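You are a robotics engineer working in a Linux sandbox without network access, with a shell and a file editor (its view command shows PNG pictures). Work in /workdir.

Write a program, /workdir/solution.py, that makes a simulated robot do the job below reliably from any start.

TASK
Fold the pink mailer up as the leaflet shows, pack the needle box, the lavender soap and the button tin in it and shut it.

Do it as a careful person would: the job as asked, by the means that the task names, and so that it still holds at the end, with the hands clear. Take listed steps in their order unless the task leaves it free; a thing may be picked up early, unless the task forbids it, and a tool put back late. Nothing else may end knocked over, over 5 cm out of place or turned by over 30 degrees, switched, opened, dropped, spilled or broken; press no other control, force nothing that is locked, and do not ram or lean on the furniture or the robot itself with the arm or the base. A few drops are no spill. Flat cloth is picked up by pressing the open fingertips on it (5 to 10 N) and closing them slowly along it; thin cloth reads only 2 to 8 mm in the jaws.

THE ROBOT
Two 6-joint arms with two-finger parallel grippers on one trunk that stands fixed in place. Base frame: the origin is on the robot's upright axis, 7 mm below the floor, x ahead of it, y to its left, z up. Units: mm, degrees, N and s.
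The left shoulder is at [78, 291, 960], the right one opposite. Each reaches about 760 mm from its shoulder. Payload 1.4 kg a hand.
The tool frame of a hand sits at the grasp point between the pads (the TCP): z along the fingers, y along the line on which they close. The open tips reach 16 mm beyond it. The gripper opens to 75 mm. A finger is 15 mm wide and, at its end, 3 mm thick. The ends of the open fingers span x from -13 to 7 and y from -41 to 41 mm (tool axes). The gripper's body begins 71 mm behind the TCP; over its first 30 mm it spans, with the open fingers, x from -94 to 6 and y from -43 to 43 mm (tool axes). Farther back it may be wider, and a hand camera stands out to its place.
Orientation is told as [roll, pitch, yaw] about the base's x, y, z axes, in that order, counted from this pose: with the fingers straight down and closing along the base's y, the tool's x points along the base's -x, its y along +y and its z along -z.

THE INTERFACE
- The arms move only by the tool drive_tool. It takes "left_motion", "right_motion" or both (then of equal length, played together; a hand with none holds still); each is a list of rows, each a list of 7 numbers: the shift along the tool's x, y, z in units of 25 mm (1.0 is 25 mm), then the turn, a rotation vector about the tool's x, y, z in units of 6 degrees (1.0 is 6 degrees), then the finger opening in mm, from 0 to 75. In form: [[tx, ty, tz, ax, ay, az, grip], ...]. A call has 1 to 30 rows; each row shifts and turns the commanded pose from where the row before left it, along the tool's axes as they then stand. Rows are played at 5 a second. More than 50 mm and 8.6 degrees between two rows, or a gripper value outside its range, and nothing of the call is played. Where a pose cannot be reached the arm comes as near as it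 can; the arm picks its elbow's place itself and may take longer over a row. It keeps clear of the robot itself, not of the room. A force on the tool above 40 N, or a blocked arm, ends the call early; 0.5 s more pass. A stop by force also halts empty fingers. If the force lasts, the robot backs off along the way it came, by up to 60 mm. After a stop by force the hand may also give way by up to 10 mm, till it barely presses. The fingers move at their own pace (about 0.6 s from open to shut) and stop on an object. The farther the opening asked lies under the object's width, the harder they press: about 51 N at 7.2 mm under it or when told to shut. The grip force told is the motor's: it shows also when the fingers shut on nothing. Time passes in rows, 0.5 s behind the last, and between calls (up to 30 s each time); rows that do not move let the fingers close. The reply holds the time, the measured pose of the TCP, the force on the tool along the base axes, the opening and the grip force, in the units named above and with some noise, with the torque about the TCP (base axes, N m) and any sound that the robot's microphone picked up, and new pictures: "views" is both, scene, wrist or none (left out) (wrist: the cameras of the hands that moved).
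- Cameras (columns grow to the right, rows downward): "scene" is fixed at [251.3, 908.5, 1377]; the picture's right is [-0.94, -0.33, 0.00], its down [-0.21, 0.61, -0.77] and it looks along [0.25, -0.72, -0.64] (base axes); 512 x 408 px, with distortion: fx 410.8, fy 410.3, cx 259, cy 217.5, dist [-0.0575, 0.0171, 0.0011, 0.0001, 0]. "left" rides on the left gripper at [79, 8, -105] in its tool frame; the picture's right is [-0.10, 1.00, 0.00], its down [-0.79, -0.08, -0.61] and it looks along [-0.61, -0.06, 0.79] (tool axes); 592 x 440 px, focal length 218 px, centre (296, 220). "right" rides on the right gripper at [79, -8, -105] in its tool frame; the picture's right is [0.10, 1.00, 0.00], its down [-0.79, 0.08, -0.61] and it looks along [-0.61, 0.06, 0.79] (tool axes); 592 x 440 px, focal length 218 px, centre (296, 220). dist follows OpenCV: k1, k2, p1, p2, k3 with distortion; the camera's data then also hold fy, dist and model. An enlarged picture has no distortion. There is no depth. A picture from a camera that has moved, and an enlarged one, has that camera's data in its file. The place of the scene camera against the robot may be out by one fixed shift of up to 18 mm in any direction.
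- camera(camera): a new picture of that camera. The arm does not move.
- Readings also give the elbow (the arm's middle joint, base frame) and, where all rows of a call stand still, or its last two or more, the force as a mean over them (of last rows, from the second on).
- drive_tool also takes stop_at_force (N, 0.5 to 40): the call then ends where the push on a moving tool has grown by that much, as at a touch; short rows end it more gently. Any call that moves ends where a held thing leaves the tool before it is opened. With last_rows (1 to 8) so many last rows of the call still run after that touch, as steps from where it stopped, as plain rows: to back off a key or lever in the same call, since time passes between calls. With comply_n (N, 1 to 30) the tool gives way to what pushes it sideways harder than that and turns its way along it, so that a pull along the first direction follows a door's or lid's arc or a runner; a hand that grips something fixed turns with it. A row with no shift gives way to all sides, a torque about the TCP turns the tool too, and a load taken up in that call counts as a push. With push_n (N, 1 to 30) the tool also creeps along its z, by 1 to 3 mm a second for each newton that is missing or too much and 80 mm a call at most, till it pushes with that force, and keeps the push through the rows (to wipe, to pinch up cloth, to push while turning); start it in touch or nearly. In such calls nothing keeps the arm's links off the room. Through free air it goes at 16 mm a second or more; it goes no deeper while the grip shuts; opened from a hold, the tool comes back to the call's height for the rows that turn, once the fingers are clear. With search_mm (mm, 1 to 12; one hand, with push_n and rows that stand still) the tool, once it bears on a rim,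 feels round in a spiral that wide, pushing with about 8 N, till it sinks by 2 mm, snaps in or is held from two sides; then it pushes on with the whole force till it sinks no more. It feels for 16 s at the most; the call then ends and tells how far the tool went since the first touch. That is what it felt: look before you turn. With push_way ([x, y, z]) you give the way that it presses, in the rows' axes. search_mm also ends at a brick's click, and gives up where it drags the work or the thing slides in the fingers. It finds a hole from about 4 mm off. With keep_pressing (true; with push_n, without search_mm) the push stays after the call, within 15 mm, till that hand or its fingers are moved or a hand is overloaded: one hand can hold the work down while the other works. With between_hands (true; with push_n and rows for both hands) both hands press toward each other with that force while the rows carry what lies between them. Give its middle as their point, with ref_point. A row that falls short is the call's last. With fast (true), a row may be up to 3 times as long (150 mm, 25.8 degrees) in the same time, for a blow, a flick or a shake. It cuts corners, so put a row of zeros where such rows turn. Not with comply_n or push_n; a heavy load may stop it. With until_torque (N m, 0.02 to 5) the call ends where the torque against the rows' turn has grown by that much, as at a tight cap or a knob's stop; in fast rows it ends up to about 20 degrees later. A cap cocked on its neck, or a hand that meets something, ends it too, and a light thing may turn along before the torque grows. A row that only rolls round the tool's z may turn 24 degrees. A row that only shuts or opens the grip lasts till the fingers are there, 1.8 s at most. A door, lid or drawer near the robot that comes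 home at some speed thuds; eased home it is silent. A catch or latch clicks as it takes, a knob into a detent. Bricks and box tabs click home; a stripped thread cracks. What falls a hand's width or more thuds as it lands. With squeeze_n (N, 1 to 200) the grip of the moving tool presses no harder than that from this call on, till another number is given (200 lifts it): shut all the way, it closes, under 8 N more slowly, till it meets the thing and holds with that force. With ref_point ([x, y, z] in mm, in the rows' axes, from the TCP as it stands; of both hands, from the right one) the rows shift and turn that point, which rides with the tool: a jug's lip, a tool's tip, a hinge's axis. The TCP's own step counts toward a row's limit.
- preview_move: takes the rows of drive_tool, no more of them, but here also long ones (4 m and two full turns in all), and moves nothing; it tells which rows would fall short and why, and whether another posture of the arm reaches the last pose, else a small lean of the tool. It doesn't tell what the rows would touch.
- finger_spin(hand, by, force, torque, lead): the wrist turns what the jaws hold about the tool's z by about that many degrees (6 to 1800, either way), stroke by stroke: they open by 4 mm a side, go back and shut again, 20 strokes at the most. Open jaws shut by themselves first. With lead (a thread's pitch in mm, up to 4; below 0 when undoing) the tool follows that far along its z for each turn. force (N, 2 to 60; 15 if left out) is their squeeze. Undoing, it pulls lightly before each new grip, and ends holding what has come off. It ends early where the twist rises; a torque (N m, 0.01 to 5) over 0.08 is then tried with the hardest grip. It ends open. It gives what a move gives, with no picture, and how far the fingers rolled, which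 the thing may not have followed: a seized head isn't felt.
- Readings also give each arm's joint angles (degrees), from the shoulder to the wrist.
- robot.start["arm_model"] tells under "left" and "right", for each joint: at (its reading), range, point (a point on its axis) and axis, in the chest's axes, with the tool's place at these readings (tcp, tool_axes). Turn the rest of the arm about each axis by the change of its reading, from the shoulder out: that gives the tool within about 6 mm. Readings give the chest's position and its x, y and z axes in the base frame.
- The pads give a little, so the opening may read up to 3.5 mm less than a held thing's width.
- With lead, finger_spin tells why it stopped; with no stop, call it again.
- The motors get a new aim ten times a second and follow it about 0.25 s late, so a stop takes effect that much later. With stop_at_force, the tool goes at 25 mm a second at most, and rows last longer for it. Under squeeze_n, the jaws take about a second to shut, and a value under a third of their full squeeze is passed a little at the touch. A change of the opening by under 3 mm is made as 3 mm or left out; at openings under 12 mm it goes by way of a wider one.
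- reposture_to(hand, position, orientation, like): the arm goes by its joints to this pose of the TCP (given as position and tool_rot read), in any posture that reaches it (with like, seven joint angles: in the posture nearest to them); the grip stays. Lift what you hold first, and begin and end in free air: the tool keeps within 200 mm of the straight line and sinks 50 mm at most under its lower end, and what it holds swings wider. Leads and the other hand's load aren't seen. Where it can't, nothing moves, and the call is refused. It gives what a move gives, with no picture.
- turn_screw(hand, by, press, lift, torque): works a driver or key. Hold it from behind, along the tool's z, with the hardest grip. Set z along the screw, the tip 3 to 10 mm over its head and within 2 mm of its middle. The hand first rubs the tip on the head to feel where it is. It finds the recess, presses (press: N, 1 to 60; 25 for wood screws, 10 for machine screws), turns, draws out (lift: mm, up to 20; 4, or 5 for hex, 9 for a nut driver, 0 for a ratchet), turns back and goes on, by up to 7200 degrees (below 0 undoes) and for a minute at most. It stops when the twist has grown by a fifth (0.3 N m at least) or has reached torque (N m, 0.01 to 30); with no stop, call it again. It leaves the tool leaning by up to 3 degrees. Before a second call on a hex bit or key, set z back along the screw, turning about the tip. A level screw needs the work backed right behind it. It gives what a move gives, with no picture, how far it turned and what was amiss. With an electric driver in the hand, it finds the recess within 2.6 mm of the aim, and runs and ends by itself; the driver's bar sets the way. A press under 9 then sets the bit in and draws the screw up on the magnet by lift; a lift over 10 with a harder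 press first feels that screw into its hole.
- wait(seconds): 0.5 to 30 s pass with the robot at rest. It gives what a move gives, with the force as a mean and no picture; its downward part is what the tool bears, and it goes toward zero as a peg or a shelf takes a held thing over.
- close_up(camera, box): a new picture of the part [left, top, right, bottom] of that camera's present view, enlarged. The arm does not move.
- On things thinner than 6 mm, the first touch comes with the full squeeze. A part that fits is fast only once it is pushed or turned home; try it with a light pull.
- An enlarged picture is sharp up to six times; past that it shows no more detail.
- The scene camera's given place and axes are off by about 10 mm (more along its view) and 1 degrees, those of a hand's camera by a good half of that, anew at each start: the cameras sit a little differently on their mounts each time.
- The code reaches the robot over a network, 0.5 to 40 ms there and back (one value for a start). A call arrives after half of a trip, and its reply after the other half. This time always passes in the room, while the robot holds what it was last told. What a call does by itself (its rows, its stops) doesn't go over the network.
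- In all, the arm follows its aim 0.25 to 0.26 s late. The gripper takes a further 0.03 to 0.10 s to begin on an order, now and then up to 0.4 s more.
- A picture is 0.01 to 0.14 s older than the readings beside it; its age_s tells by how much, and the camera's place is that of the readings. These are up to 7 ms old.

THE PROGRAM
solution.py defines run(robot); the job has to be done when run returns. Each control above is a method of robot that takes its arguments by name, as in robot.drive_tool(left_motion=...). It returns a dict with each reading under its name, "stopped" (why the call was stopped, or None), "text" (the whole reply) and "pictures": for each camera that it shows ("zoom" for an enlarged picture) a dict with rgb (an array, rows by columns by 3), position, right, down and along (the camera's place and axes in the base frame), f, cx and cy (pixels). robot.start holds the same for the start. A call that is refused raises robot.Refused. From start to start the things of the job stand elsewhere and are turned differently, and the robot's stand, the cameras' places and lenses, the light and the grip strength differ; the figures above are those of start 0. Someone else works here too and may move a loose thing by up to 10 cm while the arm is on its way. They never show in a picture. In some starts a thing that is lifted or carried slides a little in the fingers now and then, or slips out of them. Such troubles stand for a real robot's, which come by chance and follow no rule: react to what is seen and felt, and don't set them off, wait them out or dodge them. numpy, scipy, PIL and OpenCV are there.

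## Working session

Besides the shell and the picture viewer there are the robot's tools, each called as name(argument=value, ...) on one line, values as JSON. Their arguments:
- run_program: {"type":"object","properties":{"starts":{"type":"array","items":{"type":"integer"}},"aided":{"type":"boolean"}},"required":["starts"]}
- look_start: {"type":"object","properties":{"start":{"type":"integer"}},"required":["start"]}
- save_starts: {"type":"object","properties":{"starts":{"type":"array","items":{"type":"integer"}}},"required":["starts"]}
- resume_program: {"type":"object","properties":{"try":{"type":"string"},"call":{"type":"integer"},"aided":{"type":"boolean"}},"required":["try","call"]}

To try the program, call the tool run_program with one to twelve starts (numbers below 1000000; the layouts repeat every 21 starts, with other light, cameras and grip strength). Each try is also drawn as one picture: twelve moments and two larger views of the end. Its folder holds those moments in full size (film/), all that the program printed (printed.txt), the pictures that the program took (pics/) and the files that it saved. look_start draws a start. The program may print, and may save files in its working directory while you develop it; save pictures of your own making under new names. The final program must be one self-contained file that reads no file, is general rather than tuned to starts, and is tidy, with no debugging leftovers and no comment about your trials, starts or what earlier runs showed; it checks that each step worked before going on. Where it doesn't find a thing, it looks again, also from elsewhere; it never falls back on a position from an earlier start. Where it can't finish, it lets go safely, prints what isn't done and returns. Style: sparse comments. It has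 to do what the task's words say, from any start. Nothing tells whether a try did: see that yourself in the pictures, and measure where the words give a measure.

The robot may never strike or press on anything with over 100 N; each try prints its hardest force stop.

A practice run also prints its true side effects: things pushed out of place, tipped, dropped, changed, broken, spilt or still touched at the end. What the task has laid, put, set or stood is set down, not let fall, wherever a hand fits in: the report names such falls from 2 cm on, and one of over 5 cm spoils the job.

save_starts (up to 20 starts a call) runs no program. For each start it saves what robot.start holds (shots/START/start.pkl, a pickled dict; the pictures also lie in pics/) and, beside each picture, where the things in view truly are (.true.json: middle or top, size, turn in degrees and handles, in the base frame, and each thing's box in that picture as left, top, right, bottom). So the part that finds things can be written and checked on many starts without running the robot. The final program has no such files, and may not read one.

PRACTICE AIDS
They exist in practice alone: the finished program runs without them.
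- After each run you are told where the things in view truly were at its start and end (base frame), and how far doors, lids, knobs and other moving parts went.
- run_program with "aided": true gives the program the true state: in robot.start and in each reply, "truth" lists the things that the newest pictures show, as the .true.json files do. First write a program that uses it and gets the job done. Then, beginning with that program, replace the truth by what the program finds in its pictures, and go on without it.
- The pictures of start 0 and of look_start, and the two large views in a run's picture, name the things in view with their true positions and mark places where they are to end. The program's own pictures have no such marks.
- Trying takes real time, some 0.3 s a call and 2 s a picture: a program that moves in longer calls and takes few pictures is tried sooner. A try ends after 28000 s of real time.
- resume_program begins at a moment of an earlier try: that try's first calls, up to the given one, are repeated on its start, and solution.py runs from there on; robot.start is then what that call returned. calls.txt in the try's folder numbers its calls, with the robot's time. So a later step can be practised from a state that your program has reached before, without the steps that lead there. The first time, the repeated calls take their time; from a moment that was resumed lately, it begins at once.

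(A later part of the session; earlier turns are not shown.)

```bash
cd /workdir && cat src/70_job.py exp/dbg.py
```

```text
# ---------------------------------------------------------------- the job

FLOOR_SPOTS = [(0, 0), (45, 0), (-45, 0), (0, -35), (70, -35), (-70, -35)]


def angles(start, end, step=18):
    return np.linspace(start, end, int(abs(end - start) / step) + 2)


def lid_edges():
    return [(('wing', s), (s * 100, 229.4), (s * 0.34, 0.94)) for s in (-1, 1)]


class Job(Hands):
    def pry(self, strokes, spots):
        _, arm, path = self.prepare(strokes, pins(self.mailer, spots, 26))
        self.approach(arm, path[0])
        self.rig.move(arm, path[1], dict(push=-3 * Z, rows=2))
        inward = unit(path[2]['push'] * [1, 1, 0])
        touching = vec(*(path[1]['at'] + 8 * inward)[:2], arm.tip[2])
        self.rig.move(arm, dict(at=touching, step=3), dict(push=path[2]['push'] + inward - 3 * Z, rows=3))
        self.rig.move(arm, *path[2:-1], dict(rows=5))
        self.note(arm, 'top')
        self.rig.move(arm, path[-1])

    def shove(self, strokes, holds, release=4):
        """Fold a crease as far as a stroke goes, dwell there and ease back by some of its points."""
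        _, arm, path = self.prepare(strokes, holds)
        self.approach(arm, path[0])
        self.guide(arm, path[1:] + [dict(path[-1], rows=14)])
        self.rig.move(arm, *[dict(point, push=0 * Z, step=20) for point in path[::-1][:release + 1]])

    def start_lid(self):
        shapes = [self.mailer.folded({'lid': angle}) for angle in (0, 1, 16, 32, 48)]
        self.pry([prying(shapes, ('tuck', (u, 307.5), (0, 1)), 8.5) for u in (-40, 40)], FLOOR_SPOTS)

    def start_front(self):
        shapes = [self.mailer] + [self.mailer.rolled(angle).folded({'back': 8}) for angle in angles(0, 55)]
        self.shove([shoving(shapes, edge, 1, step=20, reach=34) for edge in lid_edges()],
                   pins(self.mailer, [(u, -108) for u in (30, -30, 70, -70)]), 9)

    def fold_front(self):
        shapes = [self.mailer.folded({'front': angle}) for angle in angles(self.mailer['front'], 158)]
        self.shove([shoving(shapes[:-3], ('front', (u, -129.3), (0, -1)), 4) + poking(shapes[-4:], 'front', (u, -114), 4)[2:]
                    for u in (-28, 28)], pins(self.mailer, [(u, 26) for u in (0, 30, -30)], 27))

    def raise_back(self):
        shapes = [self.mailer.folded({'back': angle, 'front': 70}) for angle in angles(self.mailer['back'], 92)]
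        self.shove([shoving(shapes, edge, 1.6, step=20, reach=34) for edge in lid_edges()],
                   pins(shapes[-2], [(u, -18) for u in (0, 50, -50)], 18, later=()))

    def fold_back(self, slant=68):
        """Take the lid by a wing and press the back wall right down with it, which also bends the lid aside."""
        backs = [*np.linspace(self.mailer['back'], 156, 7), 156, 125, 95]
        slants = np.interp(range(10), [0, 1, 6], [self.mailer['back'] + self.mailer['lid'], slant + 8, slant])
        shapes = [self.mailer.folded(dict(back=back, lid=slant - back, front=62)) for back, slant in zip(backs, slants)]
        strokes = [leading(shapes, (('wing', s), (s * 108, 203), (s * 0.6, 0.8))) for s in (-1, 1)]
        for points in strokes:
            for point, shape, force in zip(points[2:], shapes, (0, 3, 4, 5, 6, 7, 8, 8, 0, 0)):
                point['push'] = force * shape.on('back', 0, 0)[1][:, 2]
            points[9]['rows'] = 14
        _, arm, path = self.prepare(strokes, pins(shapes[0], [(u, -28) for u in (0, 45, -45)], 27))
        self.approach(arm, path[0])
        self.guide(arm, path[1:10], squeeze_n=40)
        self.rig.move(arm, *path[10:])

    def fold_ear(self, wall, side):
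        ear, v = (wall + ' ear', side), 1 if wall == 'back' else -1
        folds = [(angle, 86) for angle in angles(max(self.mailer[ear], 18), 146, 25)] + [(146, 86), (120, 88), (92, 93)]
        shapes = [self.mailer.folded(dict(zip((ear, wall), fold))) for fold in folds]
        edge = ear, (side * 133, v * 102), (side * 0.6, v)
        points = leading(shapes, edge, 28, 32, steady=6, ease=50, first=self.mailer)
        points[-5]['rows'] = 12
        _, arm, path = self.prepare([points], pins(self.mailer, [(-side * u, 0) for u in (40, 65, 15, 130)], 20))
        self.approach(arm, path[0])
        self.guide(arm, path[1:], squeeze_n=8)

    def start_side(self, side):
        shapes = [self.mailer.folded({('top', side): angle}) for angle in (0, 2, 18, 36, 54, 72)]
        self.pry([prying(shapes, (('inner', side), (side * 251, 0), (side, 0)), 9)], [(side * u, -15) for u in (0, 50, -50)])

    def raise_side(self, side):
        creases = [(name, side) for name in ('outer', 'top', 'inner')]
        now = vec(*[self.mailer[crease] for crease in creases])
        shapes = [self.mailer.folded(dict(zip(creases, values)))
                  for values in np.linspace(now, np.maximum(now, (86, 12, 58)), 6)]
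        self.shove([shoving(shapes, (creases[2], (side * 251, -8), (side, 0)), 1.2, reach=34)],
                   pins(self.mailer, [(-side * u, -5) for u in (50, 25)], 18), 3)

    def roll_side(self, side):
        creases = [(name, side) for name in ('outer', 'top', 'inner')]

        def shape(values):
            return self.mailer.folded(dict(zip(creases, values)))

        points = [straddling(shape(values), side, *more) for values, *more in (
            ((62, 12, 56), 12, 20, 41, 28), ((76, 12, 66), 18, 12, 43, 32), ((87, 12, 76), 20, 0, 45, 36),
            ((87, 12, 112), 20, 0, 45, 38), ((87, 14, 130), 36, 0, 50, 38), ((87, 20, 130), 50, 0, 56, 38))]
        now, then = (each.on(creases[2], side * 218, 0, -gap)[0] for each, gap in ((self.mailer, 20), (points[0]['shape'], 0)))
        first = dict(points[0], at=points[0]['at'] + now - then, shape=self.mailer, push=0 * Z, touch=[])
        points = [first, *points, palming(shape((90, 60, 120)), side, 20)]
        second = self.mailer['outer', -side] > 75
        holds = pins(self.mailer, [(-side * u, -5) for u in (50, 65)], 18) if second else clasps(self.mailer, 'front', -side)
        _, arm, path = self.prepare([points], holds)
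        self.approach(arm, path[0])
        self.rig.move(arm, *path[1:5], squeeze_n=10)
        self.note(arm, '.hook')
        if not second:
            self.mailer = path[4]['shape'].folded({'front': 86, 'back': self.mailer['back']})
            self.change_hold(clasps(self.mailer, 'back', -side))
            self.note(self.holder, '.back')
        clicks = self.rig.clicks
        self.rig.move(arm, *path[5:-1], dict(path[-1], push=-11 * Z), squeeze_n=6)
        if not second:
            self.rig.move(self.holder, dict(push=0 * Z, rows=3))
        self.note(arm, '.palm')
        for grip in (0, 13, 0, 16, 0, 13):
            if self.rig.clicks < clicks + 2:
                self.rig.move(arm, dict(push=-24 * Z, spot=PALM_EDGE, grip=grip, rows=3), dict(rows=4), squeeze_n=30)
                self.note(arm, f'.g{grip}')
        self.rig.move(arm, dict(grip=24, rows=8))
        self.note(arm, '.open')
        self.rig.move(arm, dict(push=0 * Z, rows=3), dict(at=arm.aim[0] + 80 * Z, spot=0 * Z, step=15))

    def pack(self, thing):
        mailer = self.mailer
        foot, tilt = mailer.at(*thing.slot, CARD / 2), mailer.way(0, -thing.slot[0] / 3)
        arm, path = self.choose([carrying(mailer, thing, yaw, foot, mailer.yaw + flip + 90 * (not thing.round), tilt)
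                                 for yaw in (range(0, 180, 30) if thing.round else [thing.yaw]) for flip in (0, 180)])
        over, grasp, above, down = path
        self.approach(arm, over)
        self.rig.move(arm, grasp)
        self.rig.settle(arm)
        self.rig.move(arm, dict(grip=0, rows=7), dict(over, grip=0), squeeze_n=20)
        self.note(arm, '.held')
        arm.load = thing.size[0] / 2 + 8
        self.approach(arm, dict(above, grip=0))
        arm.load = 0
        self.note(arm, '.above')
        self.rig.move(arm, dict(down, at=0.75 * down['at'] + 0.25 * above['at'], grip=0))
        self.rig.settle(arm)
        self.rig.move(arm, dict(down, grip=0, step=6), dict(rows=2), dict(down, rows=4))
        self.note(arm, '.down')
        self.rig.move(arm, dict(at=above['at'], step=14))
        self.note(arm, '.out')

    def start_wing(self, side):
        wing = 'wing', side
        shapes = [self.mailer.folded({wing: angle}) for angle in (*angles(self.mailer[wing], 98, 25), 98, 70)]
        points = leading(shapes, (wing, (side * 134, 197), (side, 0.4)), 36, steady=100, ease=45)
        _, arm, path = self.prepare([points], wall_grips(self.mailer, [-side]))
        self.approach(arm, path[0])
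        self.guide(arm, path[1:], squeeze_n=30)

    def fold_wing(self, side):
        _, arm, path = self.prepare([forking(self.mailer, side)], wall_grips(self.mailer, [-side]))
        self.approach(arm, path[0])
        self.guide(arm, path[1:], squeeze_n=15)

    def fold_tuck(self):
        shapes = [self.mailer.folded({'tuck': angle}) for angle in (*angles(self.mailer['tuck'], 115, 25), 115, 85)]
        strokes = [leading(shapes, ('tuck', (s * 64, 286), (s, 0.5)), ease=40) for s in (-1, 1)]
        _, arm, path = self.prepare(strokes, wall_grips(self.mailer, (-1, 1)))
        self.approach(arm, path[0])
        self.guide(arm, path[1:], squeeze_n=50)

    def raise_lid(self):
        shapes = [self.mailer.folded({'lid': angle}) for angle in angles(self.mailer['lid'], 22, 14)]
        self.shove([shoving(shapes, ('lid', (s * 87, 222), (s, 0)), 2.5, reach=34) for s in (-1, 1)],
                   ridge_pins(self.mailer), 2)

    def tuck_in(self):
        lid, tuck = self.mailer['lid'], self.mailer['tuck']
        points = [tucking(self.mailer, max(lid, least), angle, force=force) for least, angle, force in (
            (11, 76, 2), (14, 92, 3), (18, 108, 3), (24, 120, 3), (36, 123, 3), (46, 125, 3), (55, 125, 3), (63, 122, 3))]
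        points = [tucking(self.mailer, lid, tuck, 22), tucking(self.mailer, lid, tuck), *points,
                  *[lowering(self.mailer, *values) for values in ((64, 14, 68), (78, 8, 75), (90, 8, 75))]]
        _, arm, path = self.prepare([points], ridge_pins(self.mailer))
        self.approach(arm, path[0])
        self.guide(arm, path[1:-2], squeeze_n=30)
        self.let_go()
        self.guide(arm, path[-2:])
        self.rig.move(arm, dict(push=0 * Z, rows=3), dict(at=arm.aim[0] - 70 * arm.aim[1][:, 2]))

    def press_lid(self):
        shapes = [self.mailer.folded({'lid': angle, 'tuck': 180 - angle}) for angle in angles(self.mailer['lid'], 90)]
        arm, path = self.choose([[dict(point, wish=pins(point['shape'], [(0, 0)])[0]['wish'], steady=100)
                                  for point in poking(shapes, 'lid', (0, 220), 6)]])
        self.approach(arm, path[0])
        self.guide(arm, path[1:] + [dict(push=-10 * Z, rows=8)])
        self.rig.move(arm, dict(push=0 * Z, rows=3), path[0])

    def tow(self, *pose):
        shapes = [self.mailer.moved(*each) for each in np.linspace(self.mailer.pose, pose, 5)]
        arm, path = self.choose([leading(shapes, ('front', (u, -105), (0, -1)), 30) for u in (-30, 30)])
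        self.approach(arm, path[0])
        self.rig.move(arm, *path[1:-2], dict(rows=2), *path[-2:], squeeze_n=20)


import pickle, os, time
np.set_printoptions(precision=1,suppress=True,linewidth=200)
TRUE={'front wall':'front','back wall':'back','lid':'lid','tuck flap':'tuck'}
for _n,_s in(('left',-1),('right',1)):
    for _a,_b in(('front ear','front ear'),('back ear','back ear'),('lid wing','wing'),('outer wall','outer'),('wall top','top'),('inner wall','inner')): TRUE[_n+' '+_a]=(_b,_s)
def short(n): return n if isinstance(n,str) else ''.join(w[0] for w in n[0].split())+'-+'[n[1]>0]
def fmt(m): return f'{m.state[:3]} y{m.yaw:.1f} '+' '.join(f'{short(n)}={m[n]:.0f}' for n in CREASES if abs(m[n])>=1)
class Spy:
    def __init__(s,robot):
        s.robot=robot;s.start=robot.start;s.Refused=robot.Refused;s.n=0;s.T={};s.moved=0;s.note(robot.start)
    def note(s,r):
        for t in r.get('truth') or []: t['n']=s.n;s.T[TRUE.get(t['name'].replace('pink mailer ',''),t['name'])]=t
        for l in r['text'].split('\n'):
            if 'sound' in l or 'heard' in l: print('   ##',s.n,l)
        if r.get('stopped'): print('   ## STOP',s.n,r['stopped'])
    def __getattr__(s,k):
        def f(**kw):
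            r=getattr(s.robot,k)(**kw);s.n+=1
            if k=='drive_tool': s.moved=s.n
            s.note(r);return r
        return f
    def true(s):
        m=s.T.get('pink mailer')
        if not m: return ''
        p=f"{[int(c) for c in m['centre']]} y{m['yaw']:.0f} "+(f"t{m['tilt']} " if m['tilt'] else '')
        new=p!=s.__dict__.get('oldp');s.oldp=p
        return (p if new else '')+s.changes()
    def changes(s):
        old=s.__dict__.setdefault('old',{});out=[]
        for n in CREASES:
            if n in s.T and s.T[n]['n']>=s.moved and abs(s.T[n]['now']-old.get(n,0))>=1.5: old[n]=s.T[n]['now'];out.append(f"{short(n)}={old[n]:.0f}")
        return ' '.join(out)
    def mailer(s):
        m=s.T['pink mailer'];return Mailer([*m['centre'],m['yaw'],0]+[s.T[n]['now'] if n in s.T else 0 for n in CREASES])
def overlay(view,m,name=None,reach=6):
    im=np.ascontiguousarray(view.rgb[...,::-1]).copy()
    tu,sh=m.placements();P=sh[EDGE_PANEL]+np.einsum('nij,nj->ni',tu[EDGE_PANEL],EDGE_POINT)
    vis=(m.cast(view.eye,P-view.eye).min(0)>.985)&((P-view.eye)@view.axes[:,2]>10)
    for p in view.project(P[vis]):
        if abs(p).max()<3000: cv2.circle(im,(int(round(p[0])),int(round(p[1]))),1,(255,0,0),-1)
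    for p in match_edges(view,m,reach)[2]: im[int(round(p[1]))%im.shape[0],int(round(p[0]))%im.shape[1]]=(0,255,0)
    if name: cv2.imwrite(name,im)
    return im
def save_state(rig,name,say=1,**more):
    n=rig.robot.n+getattr(rig,'n0',0)
    pickle.dump(dict(arms=[dict(a.__dict__) for a in rig.arms],scene=rig.scene_mount,n=n,more=more),open(name+'.state','wb'));say and print('== state',name,'call',n)
def load_state(rig,path):
    d=pickle.load(open(path,'rb'));rig.scene_mount=d['scene'];rig.n0=d['n']
    for a,s in zip(rig.arms,d['arms']): a.__dict__.update(s)
    return d['more']
def save_views(views,name):
    pickle.dump([{**{k:x for k,x in v.__dict__.items() if k not in('rig','tones')},'arm':v.arm and v.arm.side,'postures':{a.side:q for a,q in v.postures.items()}} for v in views],open(name,'wb'))
def load_views(rig,name):
    out=[]
    for d in pickle.load(open(name,'rb')):
        v=View(dict(rgb=d['rgb'],f=1,cx=0,cy=0,right=X,down=Y,along=Z,position=Z),rig);v.__dict__.update(d)
        v.arm=d['arm'] and getattr(rig,d['arm']);v.postures={getattr(rig,s):q for s,q in d['postures'].items()};v.place();out.append(v)
    return out
def show(rig,arm,m,tag=''):
    I=lambda v:','.join(f'{x:.0f}' for x in v)
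    print(rig.robot.n+getattr(rig,'n0',0),tag,arm.side[0],I(m.local(arm.tip)),'e',I((arm.tip-arm.aim[0])@m.axes),'F',I(arm.felt@m.axes),f'w{arm.width:.1f}' if arm.width>.3 else '',rig.robot.true())
DRY=False
def resume(robot,path):
    rig=Rig(Spy(robot));more=load_state(rig,'/workdir/runs/'+path+'.state');H=globals().get('Job',Hands)(rig,Mailer(more['m'] if len(more['m'])==21 else more['m'][[0,1,2,5,4,*range(6,22)]]))
    if more.get('holder'): H.holder=getattr(rig,more['holder'])
    H.opening=more.get('opening',0)
    H.bias=more.get('bias',vec(4.7,-4.6,-1.8))
    H.twist=more.get('twist',-1.6 if 'start9' in path else 0)
    if path.startswith('008'):
        for a in rig.arms: a.lag=TYPICAL_LAG.copy();a.sag*=0
    return rig,H,H.mailer
def keep(H,name,say=1): save_state(H.rig,name,say,m=H.mailer.state,holder=H.holder and H.holder.side,bias=H.bias,twist=H.twist,opening=H.opening)
def peek(H,tag='',arm=None,adopt=True):
    S=H.rig.robot;[H.rig.view(a) for a in (None,*H.rig.arms)];print('==',S.n+getattr(H.rig,'n0',0),tag,S.true())
    if DRY or not adopt: return
    t=S.T.get('pink mailer')
    if t and t['n']>=S.moved: H.mailer.state[:2]=t['centre'][:2]+H.bias[:2];H.mailer.state[3]=t['yaw']+H.twist
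    for n in CREASES:
        if n in S.T and S.T[n]['n']>=S.moved: H.mailer[n]=S.T[n]['now']
def _note(H,arm,tag):
    if getattr(H,'quiet',0): return
    if not DRY: H.rig.view(arm if tag[0]=='.' else None)
    show(H.rig,arm,H.mailer,tag)
Hands.note=_note
def fresh(robot):
    rig=Rig(Spy(robot));m,views=survey(rig);H=Job(rig,m);rig.view();H.bias=m.centre-rig.robot.T['pink mailer']['centre'];H.twist=wrap(m.yaw-rig.robot.T['pink mailer']['yaw']);print('bias',H.bias,round(H.twist,1),fmt(m));keep(H,'cal');save_views(views,'views.pkl');return rig,H,m
def step(H,f,*a,dry={},quiet=0):
    H.quiet=quiet;name=f+''.join(str(x)[0] for x in a);getattr(H,f)(*a);peek(H,name);keep(H,name,0)
    if DRY:
        for k,v in dry.items(): H.mailer[k]=v
def plan_of(H,path):
    m=H.mailer
    for p in path: print('     ',m.local(p['at']),'z',p['axes'][:,2]@m.axes,'x',p['axes'][:,0]@m.axes,p['q'].round(),round(p.get('grip',-1)))
```

```bash
cd /workdir && cat exp/feas.py exp/maps.py exp/off.py exp/dry.py exp/lay.py build.sh; ls maps; cat maps/start_lid.txt | head -60
```

```text
exec(open('/workdir/exp/off.py').read())
class Done(Exception): pass
def job_at(pose,folds={},z=742):
    r=_R();r.start=pickle.load(open('/workdir/shots/0/start.pkl','rb'));rig=Rig(r)
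    return Job(rig,Mailer([pose[0],pose[1],z,pose[2],0]+[0]*len(CREASES)).folded(folds))
def cost_of(step,pose,folds={},*args,verbose=False,why=False,z=742):
    H=job_at(pose,folds,z);sh=H.share;H.why=why
    def share(strokes,holds):
        if why:
            for i,pts in enumerate(strokes):
                for arm in H.rig.arms: print('  ',i,arm.side,[round(min(H.planner.stroke(arm,pts[:k+1])[0],99)) for k in range(len(pts))],[round(min(H.planner.stroke(arm,[p])[0],99)) for p in pts])
        raise Done(sh(strokes,holds))
    H.share=share
    try: getattr(H,step)(*args)
    except Done as d:
        n,arm,path,hold=d.args[0]
        if verbose: plan_of(H,(hold or [])+path)
    except Trouble: pass
import io,contextlib,multiprocessing
def _one(a):
    o=io.StringIO()
    with contextlib.redirect_stdout(o): cost_of(a[0],a[1],a[2],*a[3])
    t=o.getvalue().split(']')[1].split();return '  - ' if int(t[0])>=90 else f"{t[0]:>3}{t[2][1]}"
def fmap(step,folds,*args,xs=(360,400,440),ys=(0,80,160,240),yaws=(0,-20,-40,-60,-80,-100)):
    print(step,args,'columns yaw',yaws,'blocks x',xs)
    with multiprocessing.get_context('fork').Pool(2) as P:
        for y in ys: print(f'y{y:4}',' |'.join(''.join(P.map(_one,[(step,(x,y,w),folds,args) for w in yaws],1)) for x in xs),flush=True)
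def options_of(step,pose,folds,*args,side='right',k=0):
    H=job_at(pose,folds);arm=getattr(H.rig,side)
    def share(strokes,holds):
        for p in strokes[k]:
            ax=p['options'][::2];at=p['at'](ax) if callable(p['at']) else np.tile(p['at'],(len(ax),1));q,sl=arm.joints_for(at,ax);g=p.get('grip',0)
            lack=H.planner.crowding(arm,q,g,[p['shape']],[],p.get('touch',()))
            print(''.join(('.' if l>8 else 'x') if s<3.5 else '#' if l>8 else str(int(max(l,0))) for s,l in zip(sl,lack)))
        raise Done()
    H.share=share
    try: getattr(H,step)(*args)
    except Done: pass
TRAY={'front':89,'back':89,'lid':-38,**{(k,s):90 for s in(-1,1) for k in('front ear','back ear','outer','top','inner')}}
_ch=Hands.choose
def _choose(H,strokes):
    if getattr(H,'why',0):
        for i,pts in enumerate(strokes):
            for arm in H.rig.arms: print('  ',i,arm.side,[round(min(H.planner.stroke(arm,pts[:k+1])[0],99)) for k in range(len(pts))],[round(min(H.planner.stroke(arm,[p])[0],99)) for p in pts])
    arm,path=_ch(H,strokes);raise Done((0,arm,path,None))
Hands.choose=_choose;Hands.park=lambda H,a:None
exec(open('/workdir/exp/feas.py').read())
import sys
S={};F={}
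def add(name,args,after):
    S[name+''.join(str(a)[0] for a in args)]=(name,args,dict(F));F.update(after)
add('start_lid',(),{'lid':16});add('start_front',(),{'front':18});add('fold_front',(),{'front':82});add('raise_back',(),{'back':39,'lid':21,'front':76})
add('fold_back',(),{'back':74,'lid':-37})
for w,s in(('front',1),('back',1),('front',-1),('back',-1)): add('fold_ear',(w,s),{(w+' ear',s):80,'front':84})
for s in(1,-1): add('start_side',(s,),{('inner',s):28})
G=dict(F)
for order,tag in(((1,-1),''),((-1,1),'x')):
    F=dict(G)
    for s in order:
        add('raise_side',(s,),{('outer',s):44,('top',s):4,('inner',s):36});S['raise_side'+str(s)[0]+tag+'_']=S.pop('raise_side'+str(s)[0])
        add('roll_side',(s,),{('outer',s):90,('top',s):90,('inner',s):90,'front':88,'back':88,('front ear',s):90,('back ear',s):90});S['roll_side'+str(s)[0]+tag+'_']=S.pop('roll_side'+str(s)[0])
add('fold_tuck',(),{'tuck':58})
for s in(1,-1): add('start_wing',(s,),{('wing',s):50});add('fold_wing',(s,),{('wing',s):92})
add('raise_lid',(),{'lid':6});add('tuck_in',(),{})
XS=(340,380,420,460);YS=(-60,0,60,120,180,240,300);WS=range(30,-166,-15)
if __name__=='__main__':
    os.makedirs('/workdir/maps',exist_ok=True)
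    for k in (sys.argv[1:] or S):
        n,a,f=S[k];t=time.time();ws=[w for w in WS if (w>=-90 if n in('start_lid','start_front','fold_front','raise_back') else w<=-30)]
        P=[(x,y,w) for y in YS for x in XS for w in ws]
        with multiprocessing.get_context('fork').Pool(2) as pool: R=dict(zip(P,pool.map(_one,[(n,p,f,a) for p in P],4)))
        pickle.dump(R,open(f'/workdir/maps/{k}.pkl','wb'))
        open(f'/workdir/maps/{k}.txt','w').write(f'{k} yaw {ws[0]}..{ws[-1]} x {XS} {time.time()-t:.0f}s\n'+''.join(f'{y:4} '+'|'.join(''.join((lambda c:'.' if '-' in c else (str(max(int(c[:3]),0)//10) if c[3]=='l' else 'abcdefghi'[max(int(c[:3]),0)//10]))(R[x,y,w]) for w in ws) for x in XS)+'\n' for y in YS))
exec(open('/tmp/l.py').read())
import glob
class _R: pass
def offline(run,state='cal'):
    d=glob.glob(f'/workdir/runs/{run:03d}_*')[0]
    r=_R();r.start=pickle.load(open('/workdir/shots/0/start.pkl','rb'));rig=Rig(r)
    return rig,load_state(rig,f'{d}/{state}.state'),d
def grid(ims,cols,name='/workdir/v/a.png',scale=1):
    h=max(i.shape[0] for i in ims);w=max(i.shape[1] for i in ims);o=np.zeros((h*((len(ims)+cols-1)//cols),w*cols,3),np.uint8)
    for k,i in enumerate(ims): o[k//cols*h:k//cols*h+i.shape[0],k%cols*w:k%cols*w+i.shape[1]]=i
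    cv2.imwrite(name,cv2.resize(o,None,fx=scale,fy=scale,interpolation=cv2.INTER_AREA))
# dry run of solution.py against a kinematic fake (reach / typo check)
import sys,pickle,os
os.makedirs('/tmp/dry',exist_ok=True);os.chdir('/tmp/dry')
exec(open('/workdir/solution.py').read())
DRY=True
class Fake:
    class Refused(Exception): pass
    def __init__(s):
        s.start=pickle.load(open('/workdir/shots/19/start.pkl','rb'));s.r=dict(s.start);s.t=0
        s.P={h:[np.array(s.r[h+'_position'],float),Rotation.from_euler('xyz',s.r[h+'_tool_rot'],degrees=True).as_matrix()@DOWN] for h in('left','right')}
    def drive_tool(s,**k):
        for h in s.P:
            for row in k.get(h+'_motion',[]):
                p,R=s.P[h];s.P[h]=[p+R@np.array(row[:3])*25,R@turn(np.array(row[3:6])*6)];s.r[h+'_width']=row[6]
            s.r[h+'_position']=s.P[h][0];s.r[h+'_tool_rot']=Rotation.from_matrix(s.P[h][1]@DOWN).as_euler('xyz',degrees=True)
        s.t+=.5+.2*len(k.get('left_motion') or k.get('right_motion'));s.r['t']=s.t
        return dict(s.r)
    def camera(s,camera): return dict(s.r)
    def close_up(s,camera,box): return dict(s.r,pictures={'zoom':s.r['pictures'][camera]})
fake=Fake();_ls=load_state
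def load_state(rig,path):
    o=_ls(rig,path)
    for a in rig.arms: fake.P[a.side]=[a.command[0]-a.command[1]@TIP,a.command[1]]
    return o
def track(views,m,spread,*a,**k): return spread*0
if len(sys.argv)<2:
    def show(*a,**k): pass
run(fake);print('dry ok, sim time',round(fake.t))
exec(open('/workdir/exp/off.py').read())
import json
ims=[]
for n in range(20):
    r=_R();r.start=pickle.load(open(f'/workdir/shots/{n}/start.pkl','rb'));rig=Rig(r);T={}
    for f in glob.glob(f'/workdir/shots/{n}/pics/*.true.json'):
        t=json.load(open(f));T.update({x['name']:x for x in (t if isinstance(t,list) else t['things'])})
    z=T['pink mailer']['centre'][2];v=View(r.start['pictures']['scene'],rig)
    x,y=np.meshgrid(np.arange(950,50,-3.),np.arange(700,-500,-3.),indexing='ij');px=v.project(np.dstack([x,y,0*x+z])).astype(np.float32)
    im=cv2.remap(v.rgb[...,::-1].copy(),px[...,0],px[...,1],cv2.INTER_LINEAR)
    P=lambda x,y:(int((700-y)/3),int((950-x)/3))
    for s in(300,-300): cv2.circle(im,P(60,s),520//3,(255,0,0),1)
    cv2.line(im,P(185,420),P(185,-420),(0,0,255),1);cv2.drawMarker(im,P(400,0),(0,0,0));cv2.putText(im,f"{n} {T['pink mailer']['yaw']:.0f}",(5,20),0,.6,(0,255,255),2);ims.append(im)
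grid(ims,4)
#!/bin/bash
cd /workdir; cat src/*.py exp/dbg.py > /tmp/l.py
if [ -z "$1" ]; then cat src/*.py > solution.py; else cat /tmp/l.py "$@" > solution.py; fi
python3 -m py_compile solution.py
start_front.pkl
start_front.txt
start_lid.pkl
start_lid.txt
start_lid yaw 30..-90 x (340, 380, 420, 460) 29s
 -60 .000013..|.00001...|200013...|10011....
   0 .000012..|300011...|100012...|10011....
  60 .000112..|200011...|100113...|11112....
 120 .101112..|2011113..|111113...|11112....
 180 4111111..|211112...|11112....|11113....
 240 111112...|111122...|11123....|11225....
 300 122222...|22223....|22234....|2224.....
```

```bash
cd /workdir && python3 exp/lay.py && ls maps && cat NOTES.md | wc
```

```text
start_front.pkl
start_front.txt
start_lid.pkl
start_lid.txt
     71    2152   11537
```

View /workdir/v/a.png

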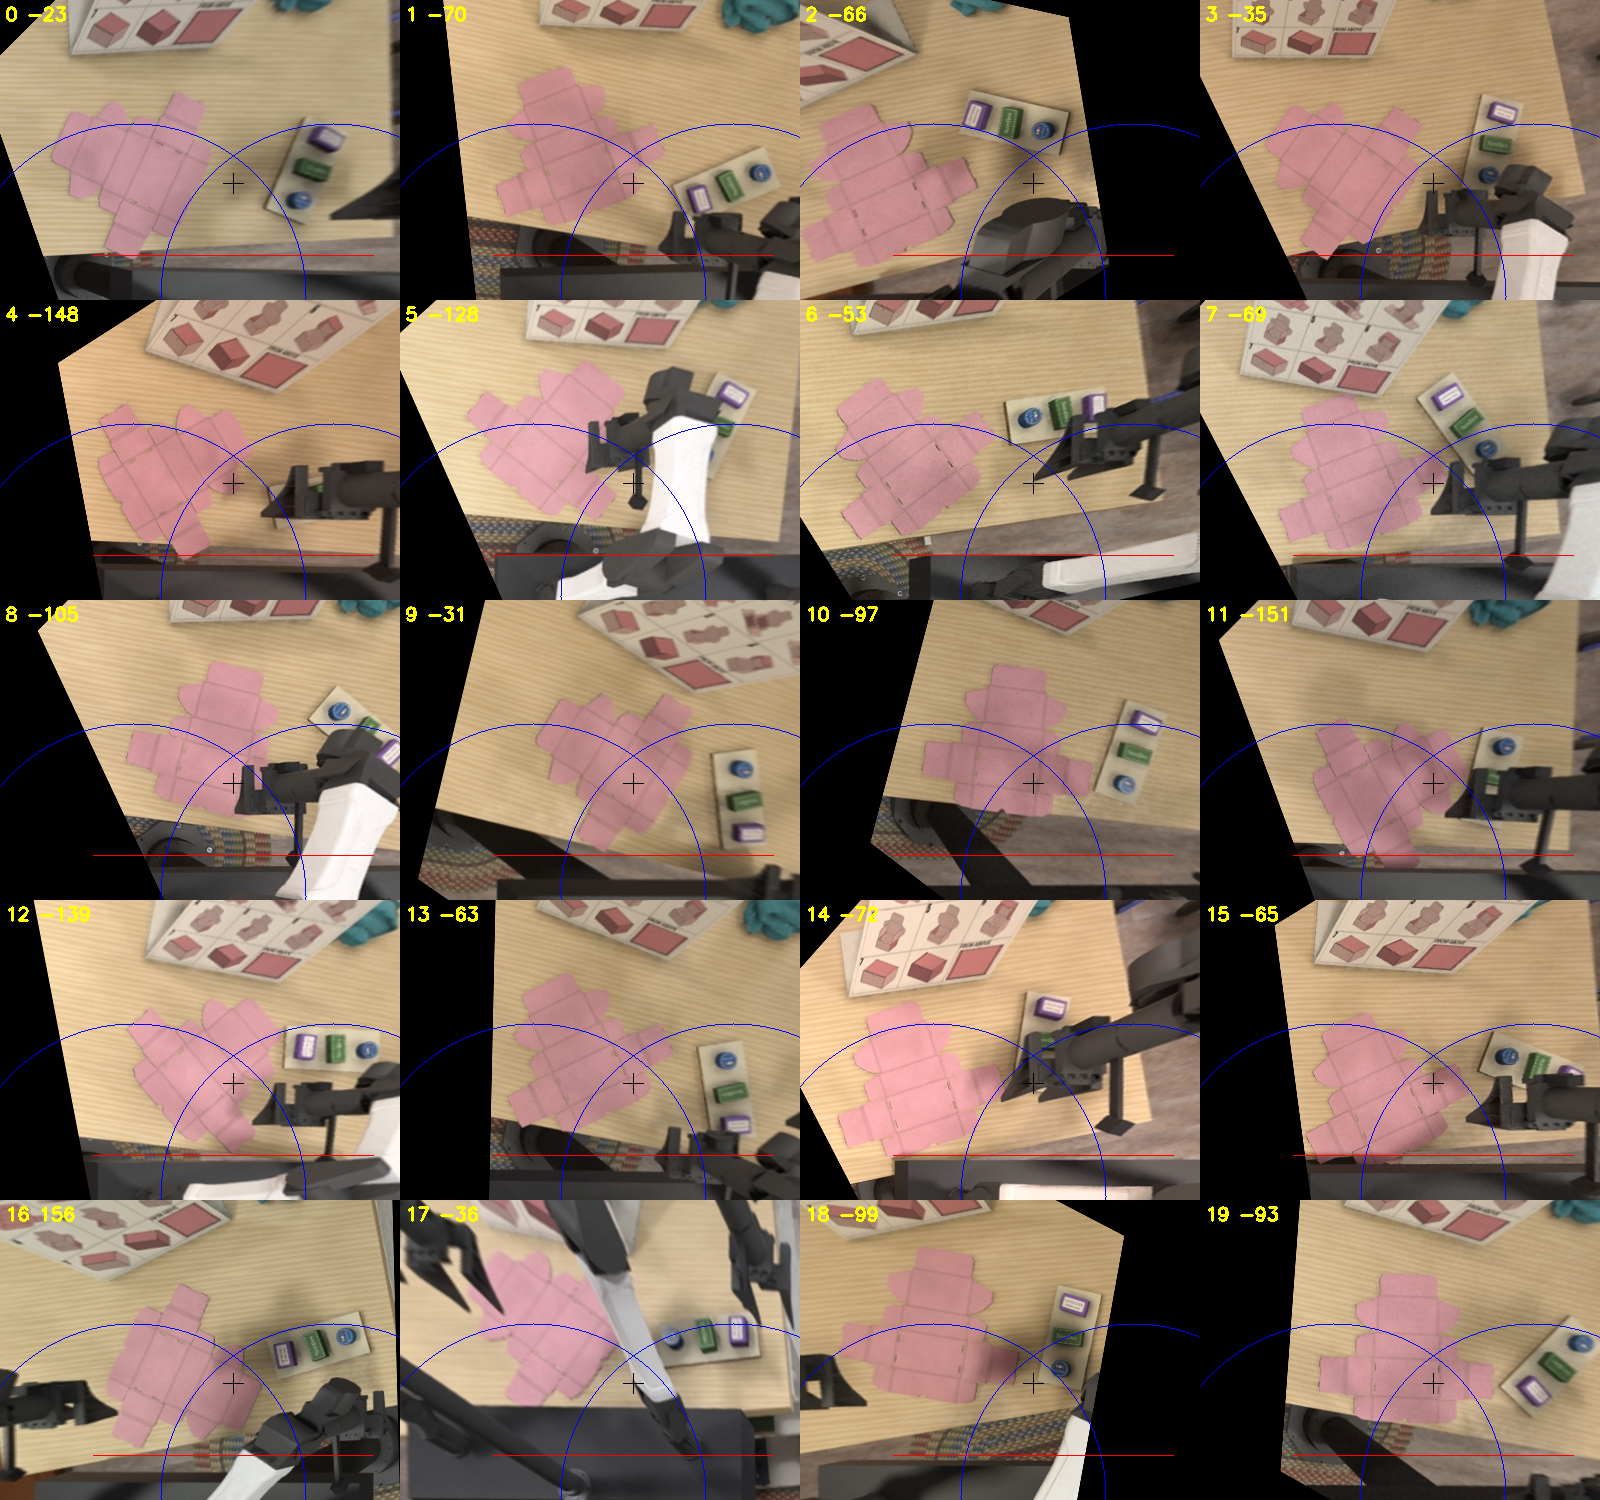

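```bash
cd /workdir && sleep 560; ls maps/*.txt | wc -l
```

```text
7
```

```bash
cd /workdir && while pgrep -f exp/maps.py >/dev/null; do sleep 5; done & sleep 400; ls /workdir/maps/*.txt | wc -l; pgrep -f "python3.13 exp/maps.py"
```

```text
13
9247
9835
9836
```

```bash
cd /workdir && pkill -f "while pgrep" ; cd maps; for f in $(ls -tr *.txt | tail -n +2); do cat $f; done
```

```text
start_front yaw 30..-90 x (340, 380, 420, 460) 69s
 -60 641000000|740000001|510000001|30000000g
   0 72000000a|.10000001|710000002|30000001g
  60 40100000a|20000000b|30000000b|200000016
 120 11200000a|01000000b|01000001d|000000027
 180 11200000a|11000001b|110000025|00000003.
 240 01000001b|120000014|100000127|30000025.
 300 100000023|200000135|30000026.|10000127.
fold_front yaw 30..-90 x (340, 380, 420, 460) 323s
 -60 aaaaaaac.|aaaaaaaa1|aaaaaaab0|aaaaaaac1
   0 aaaaaaac.|aaaaaaaa1|aaaaaaab0|aaaaaacb1
  60 aaaaaaac.|aaaaaaaab|aaaaaabba|aaaaaabbb
 120 aaaaaaac.|aaaaaaaab|aaaaaabba|aaaaaabbb
 180 aaaaaaac.|aaaaaaaab|aaaaaabaa|aaaaaabbb
 240 aaaaaaac8|aaaaaaaab|aaaaaaaaa|aaaaaaaaa
 300 aaaaaaac.|aaaaaaaab|aaaaaaaaa|aaaaaaaab
raise_back yaw 30..-90 x (340, 380, 420, 460) 67s
 -60 431000000|410000001|300000001|30000000f
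   0 42100000a|44000000b|510000002|10000001f
  60 51000000a|11000000b|11000000b|100000015
 120 20000000a|20000000b|21000001d|200000026
 180 00100000a|00000001b|110000025|11000013.
 240 01100001b|010000123|110022136|21128.45.
 300 11.882123|123...235|232...45.|43.......
fold_back yaw -30..-165 x (340, 380, 420, 460) 29s
 -60 ...14b....|..11.cb...|.111.ebb..|1113..bbc.
   0 ...1.b....|..11.bb...|.113.dbb..|1115.fbbb.
  60 ...1eb....|..12.bb...|.114.bbb..|211..dbbb.
 120 ..2.db....|..1.fbb...|.11.icbb..|212..dbbb.
 180 ....db....|.8..dbb...|.1..hcbb..|22...dbbb.
 240 ....db....|....fbb...|.4...cba..|88...dbbb.
 300 ....db....|....hcb...|.....dbb..|.....ebbb.
fold_earf1 yaw -30..-165 x (340, 380, 420, 460) 141s
 -60 cbbaab....|bbbaaa....|bbbbaab...|bbbbbbb...
   0 ecbaab....|bbbaab....|bbbbab....|bbbbbb....
  60 fcbba.....|bbbba.....|bbbbbb...8|cbbbbb....
 120 dbbbb.....|bbbbb.....|cbbbb.....|.cbbb.....
 180 cbbb......|cbbbb.....|gcbbb.....|.ecbc.....
 240 dcbb......|.dcb......|..........|..........
 300 ..........|..........|..........|..........
fold_earb1 yaw -30..-165 x (340, 380, 420, 460) 65s
 -60 .ebbbg....|..bbabb...|...bbbb...|...bbbb...
   0 .ebbbg....|..baab....|...aab....|...abbf...
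  60 ..bbb.....|..abab....|...abb....|..........
 120 ..bbb.....|..c.f.....|..........|..........
 180 ..........|..........|..........|..........
 240 ..........|..........|..........|..........
 300 ..........|..........|..........|..........
fold_earf- yaw -30..-165 x (340, 380, 420, 460) 155s
 -60 ....01115.|...1011112|...1111112|...111112.
   0 ...100114.|...1011112|...1011111|...1111112
  60 ...100115.|...0001112|..10011111|..11111112
 120 ...100115.|...0010112|..10011111|..11111111
 180 ...111117.|..10111115|..11011111|.111111112
 240 ...11112..|..1101112.|.11111111.|.21111111.
 300 ..211112..|..1111112.|.21111112.|.32111112.
fold_earb- yaw -30..-165 x (340, 380, 420, 460) 66s
 -60 ....111...|...1110...|...111....|..........
   0 ...61116..|...1111...|...111....|..5111....
  60 ...61116..|..11111...|..1111....|..1111....
 120 ...61116..|..11111...|..1111....|..1111....
 180 ...6112...|..11112...|.11111....|.1111.....
 240 ...711....|..1111....|.11111....|72111.....
 300 ...71.....|.7111.....|62111.....|.2212.....
start_side1 yaw -30..-165 x (340, 380, 420, 460) 27s
 -60 bbbaab....|dbbbaad...|.cbbbbbd..|.ecbbbbbe.
   0 cbaaab....|dbbaaad...|.cbbabbd..|.ecbbbbbd.
  60 cbaaab....|ecbaabd...|.dbbabbf..|..cbbbbbd.
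 120 dbaaab....|.cbaabd...|.ebbbbbf..|..cbbbbbd.
 180 .cbaab....|.dbbbbd...|..cbbbbe..|..dbbbbbd.
 240 .dbbbc....|.ecbbbd...|..ebbbbd..|...dbbbb..
 300 ..dbbc....|..ecbbd...|...dcbbd..|....db.b..
start_side- yaw -30..-165 x (340, 380, 420, 460) 24s
 -60 ...100012.|..3100124.|.5110113..|3111112...
   0 ...100012.|..3000113.|.3110112..|31111124..
  60 ...1001114|..3001113.|.3111112..|41111124..
 120 ...1011112|..3011113.|.4111113..|31111125..
 180 ...2111112|..3111113.|.41111135.|.732112...
 240 ..52111122|..3211123.|..443235..|....446...
 300 ..8435536.|.....886..|..........|..........
raise_side1_ yaw -30..-165 x (340, 380, 420, 460) 80s
 -60 aaaaaaa...|aaaaaaab..|baaaaaaae.|baaaaaaaaf
   0 aaaaaaa...|aaaaaaab..|aaaaaaaaf.|baaaaaaabf
  60 aaaaaaa...|aaaaaaab..|aaaaaaaai.|baaaaaaaad
 120 aaaaaaa...|aaaaaaac..|baaaaaaah.|caaaaaaaad
 180 aaaaaaa...|aaaaaaac..|baaaaaaah.|daaaaaaaad
 240 aaaaaaa...|aaaaaaac..|caaaaaaae.|.aaaaaaaae
 300 aaaaaaa...|aaaaaaac..|.aaaaaaae.|.aaaaaaaad
roll_side1_ yaw -30..-165 x (340, 380, 420, 460) 4s
 -60 icbbbf....|cbbbbbg...|cbbbbbc...|cbbbbbbd..
   0 icbbbf....|bbbbbbg...|cbbbbbc...|cbbbbbbd..
  60 gccbbf....|bbbbbbg...|cbbbbbc...|cbbbbbbd..
 120 dccbbf....|bbbbbbg...|cbbbbbc...|dbbbbbbd..
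 180 dccbbf....|cbbbbbg...|cbbbbbc...|.cbbbbb...
 240 cccbbf....|dbbbbb....|.cbbbb....|...bb.....
 300 .ccbb.....|...b......|..........|..........
```

```bash
cd /workdir && cat > exp/off.py <<'EOF'
exec(open('/tmp/l.py').read())
import glob,json
class _R: pass
def offline(run,state='cal',start='*'):
    d=sorted(glob.glob(f'/workdir/runs/{run:03d}_start{start}'))[0]
    r=_R();r.start=pickle.load(open('/workdir/shots/0/start.pkl','rb'));rig=Rig(r)
    return rig,load_state(rig,f'{d}/{state}.state'),d
def truth_of(n):
    T={}
    for f in glob.glob(f'/workdir/shots/{n}/pics/*.true.json'):
        t=json.load(open(f));T.update({x['name']:x for x in (t if isinstance(t,list) else t['things'])})
    return T
def grid(ims,cols,name='/workdir/v/a.png',scale=1):
    h=max(i.shape[0] for i in ims);w=max(i.shape[1] for i in ims);o=np.zeros((h*((len(ims)+cols-1)//cols),w*cols,3),np.uint8)
    for k,i in enumerate(ims): o[k//cols*h:k//cols*h+i.shape[0],k%cols*w:k%cols*w+i.shape[1]]=i if i.ndim==3 else i[...,None]
    cv2.imwrite(name,cv2.resize(o,None,fx=scale,fy=scale,interpolation=cv2.INTER_AREA))
EOF
cat > /tmp/t.py <<'EOF'
exec(open('/workdir/exp/off.py').read())
for n in range(20):
    T=truth_of(n)
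    if n==0: print([k for k in T if 'mailer' not in k],[v for k,v in T.items() if 'board' in k or 'soap' in k])
    b=[v for k,v in T.items() if 'board' in k or 'tray' in k]
    if not b: continue
    b=b[0];c=np.array(b.get('centre',b.get('top')));R=turn(Z*b['yaw'])
    print(n,c.round(),round(b['yaw']),*[f"{k[:4]} {((np.array(v.get('centre',v.get('top')))-c)@R)[:2].round()} {wrap(v['yaw']-b['yaw']):.0f}" for k,v in T.items() if k in('needle box','lavender soap','button tin')])
ims=[]
for s in(0,2,4,14):
    rig,more,d=offline(81,start=s);V=load_views(rig,d+'/views.pkl');m=Mailer(more['m']);g=table_grid(m.table,4)[::-1,::-1]
    st=[]
    for v in V:
        p=v.project(g);c=cv2.remap(v.rgb[...,::-1].copy(),*np.moveaxis(np.clip(p,-9,2000).astype(np.float32),2,0),cv2.INTER_LINEAR).astype(float);c[~v.clear(p)]=np.nan;st.append(c)
    ims.append(np.nan_to_num(np.nanmedian(st,0)).astype(np.uint8))
grid(ims,2,scale=1.5)
EOF
python3 -W ignore /tmp/t.py
```

```text
['needle box', 'lavender soap', 'button tin', 'narrow cream board'] [{'name': 'lavender soap', 'centre': [536.0, -198.0, 763.0], 'size': [75.0, 50.0, 17.0], 'yaw': -116.0, 'tilt': 0, 'foot_top_z': [755.0, 772.0], 'box': [120, 239, 161, 266]}, {'name': 'narrow cream board', 'centre': [448.0, -164.0, 751.0], 'size': [130.0, 290.0, 8.0], 'yaw': -111.0, 'tilt': 0, 'foot_top_z': [747.0, 755.0], 'box': [84, 137, 175, 268]}]
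0 [ 448. -164.  751.] -111 need [0. 0.] 4 lave [ 0. 94.] -5 butt [  0. -95.] 0
1 [ 375. -245.  752.] 22 need [0. 0.] 4 lave [ 1. 95.] -5 butt [  0. -95.] 0
4 [ 359. -264.  753.] 12 need [0. 0.] 4 lave [-1. 95.] -5 butt [  0. -95.] 0
9 [ 362. -337.  734.] 97 need [0. 0.] 4 lave [-0. 95.] -5 butt [  0. -96.] 0
10 [ 512. -295.  740.] -110 need [0. 0.] 4 lave [-1. 94.] -5 butt [  1. -96.] 0
11 [ 429. -196.  738.] 77 need [0. 0.] 4 lave [-0. 95.] -5 butt [  0. -94.] 0
12 [ 497. -351.  749.] -3 need [0. 0.] 4 lave [ 0. 95.] -5 butt [ -0. -95.] 0
13 [ 382. -280.  753.] 100 need [0. 0.] 4 lave [ 0. 94.] -5 butt [ -1. -95.] 0
15 [ 433. -287.  752.] 158 need [0. 0.] 4 lave [-1. 95.] -5 butt [  1. -95.] 0
```

View /workdir/v/a.png

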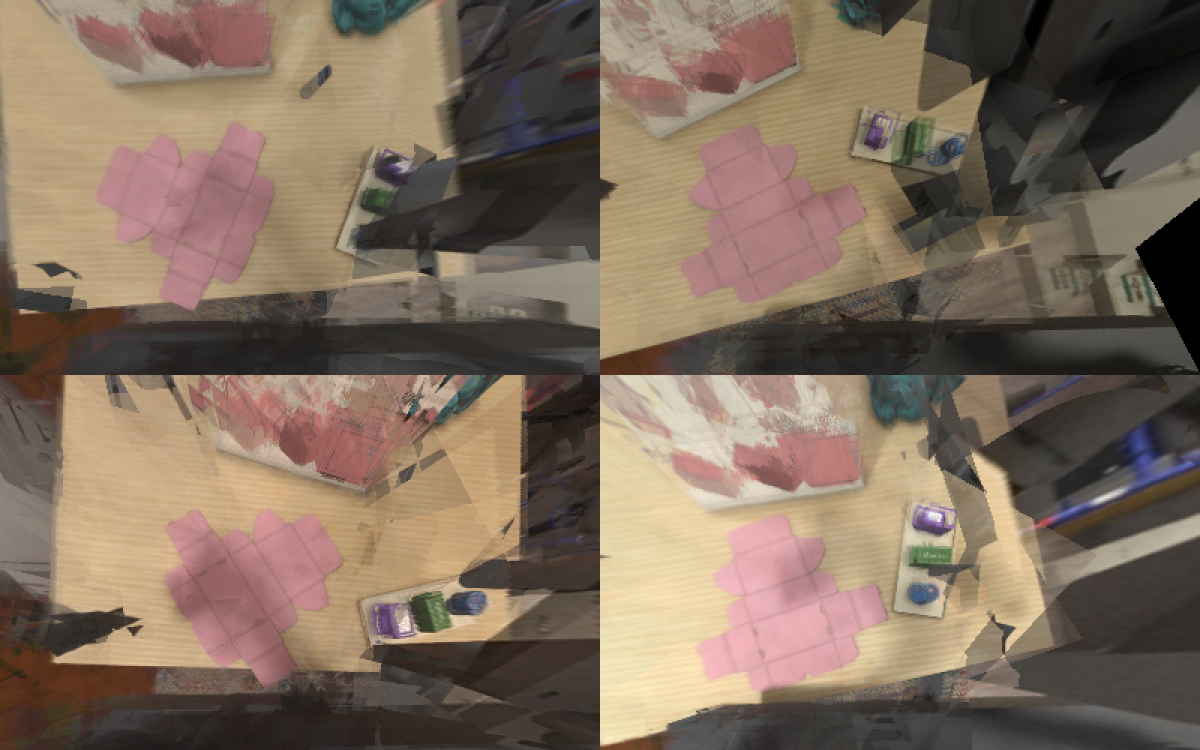

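```bash
cd /workdir && cat > /tmp/t.py <<'EOF'
exec(open('/workdir/exp/off.py').read())
ims=[]
for s in(0,2,4,14):
    rig,more,d=offline(81,start=s);V=load_views(rig,d+'/views.pkl');m=Mailer(more['m']);g=table_grid(m.table,4)[::-1,::-1]
    gap=m.distance(g);ring=(gap>10)&(gap<50)
    st=[]
    for v in V:
        p=v.project(g);t=v.sample(p);ok=v.clear(p)
        ref=np.median(t[ok&ring&is_wood(t)],0);t=t-ref;t[~ok|(t[...,2]<-.7)]=np.nan;st.append(t)
    print(s,ref.round(2).tolist(),len(V))
    md=np.nanmedian(st,0)
    for k,sc in((0,.3),(1,.4),(2,1)): ims.append(np.nan_to_num(np.clip(md[...,k]/sc*127+128,0,255)).astype(np.uint8))
grid(ims,3,scale=1.2)
EOF
python3 -W ignore /tmp/t.py
```

```text
0 [-0.10000000149011612, 0.3700000047683716, 5.21999979019165] 19
2 [-0.10999999940395355, 0.3799999952316284, 5.289999961853027] 13
4 [-0.07000000029802322, 0.38999998569488525, 5.28000020980835] 19
14 [-0.11999999731779099, 0.3100000023841858, 5.440000057220459] 19
```

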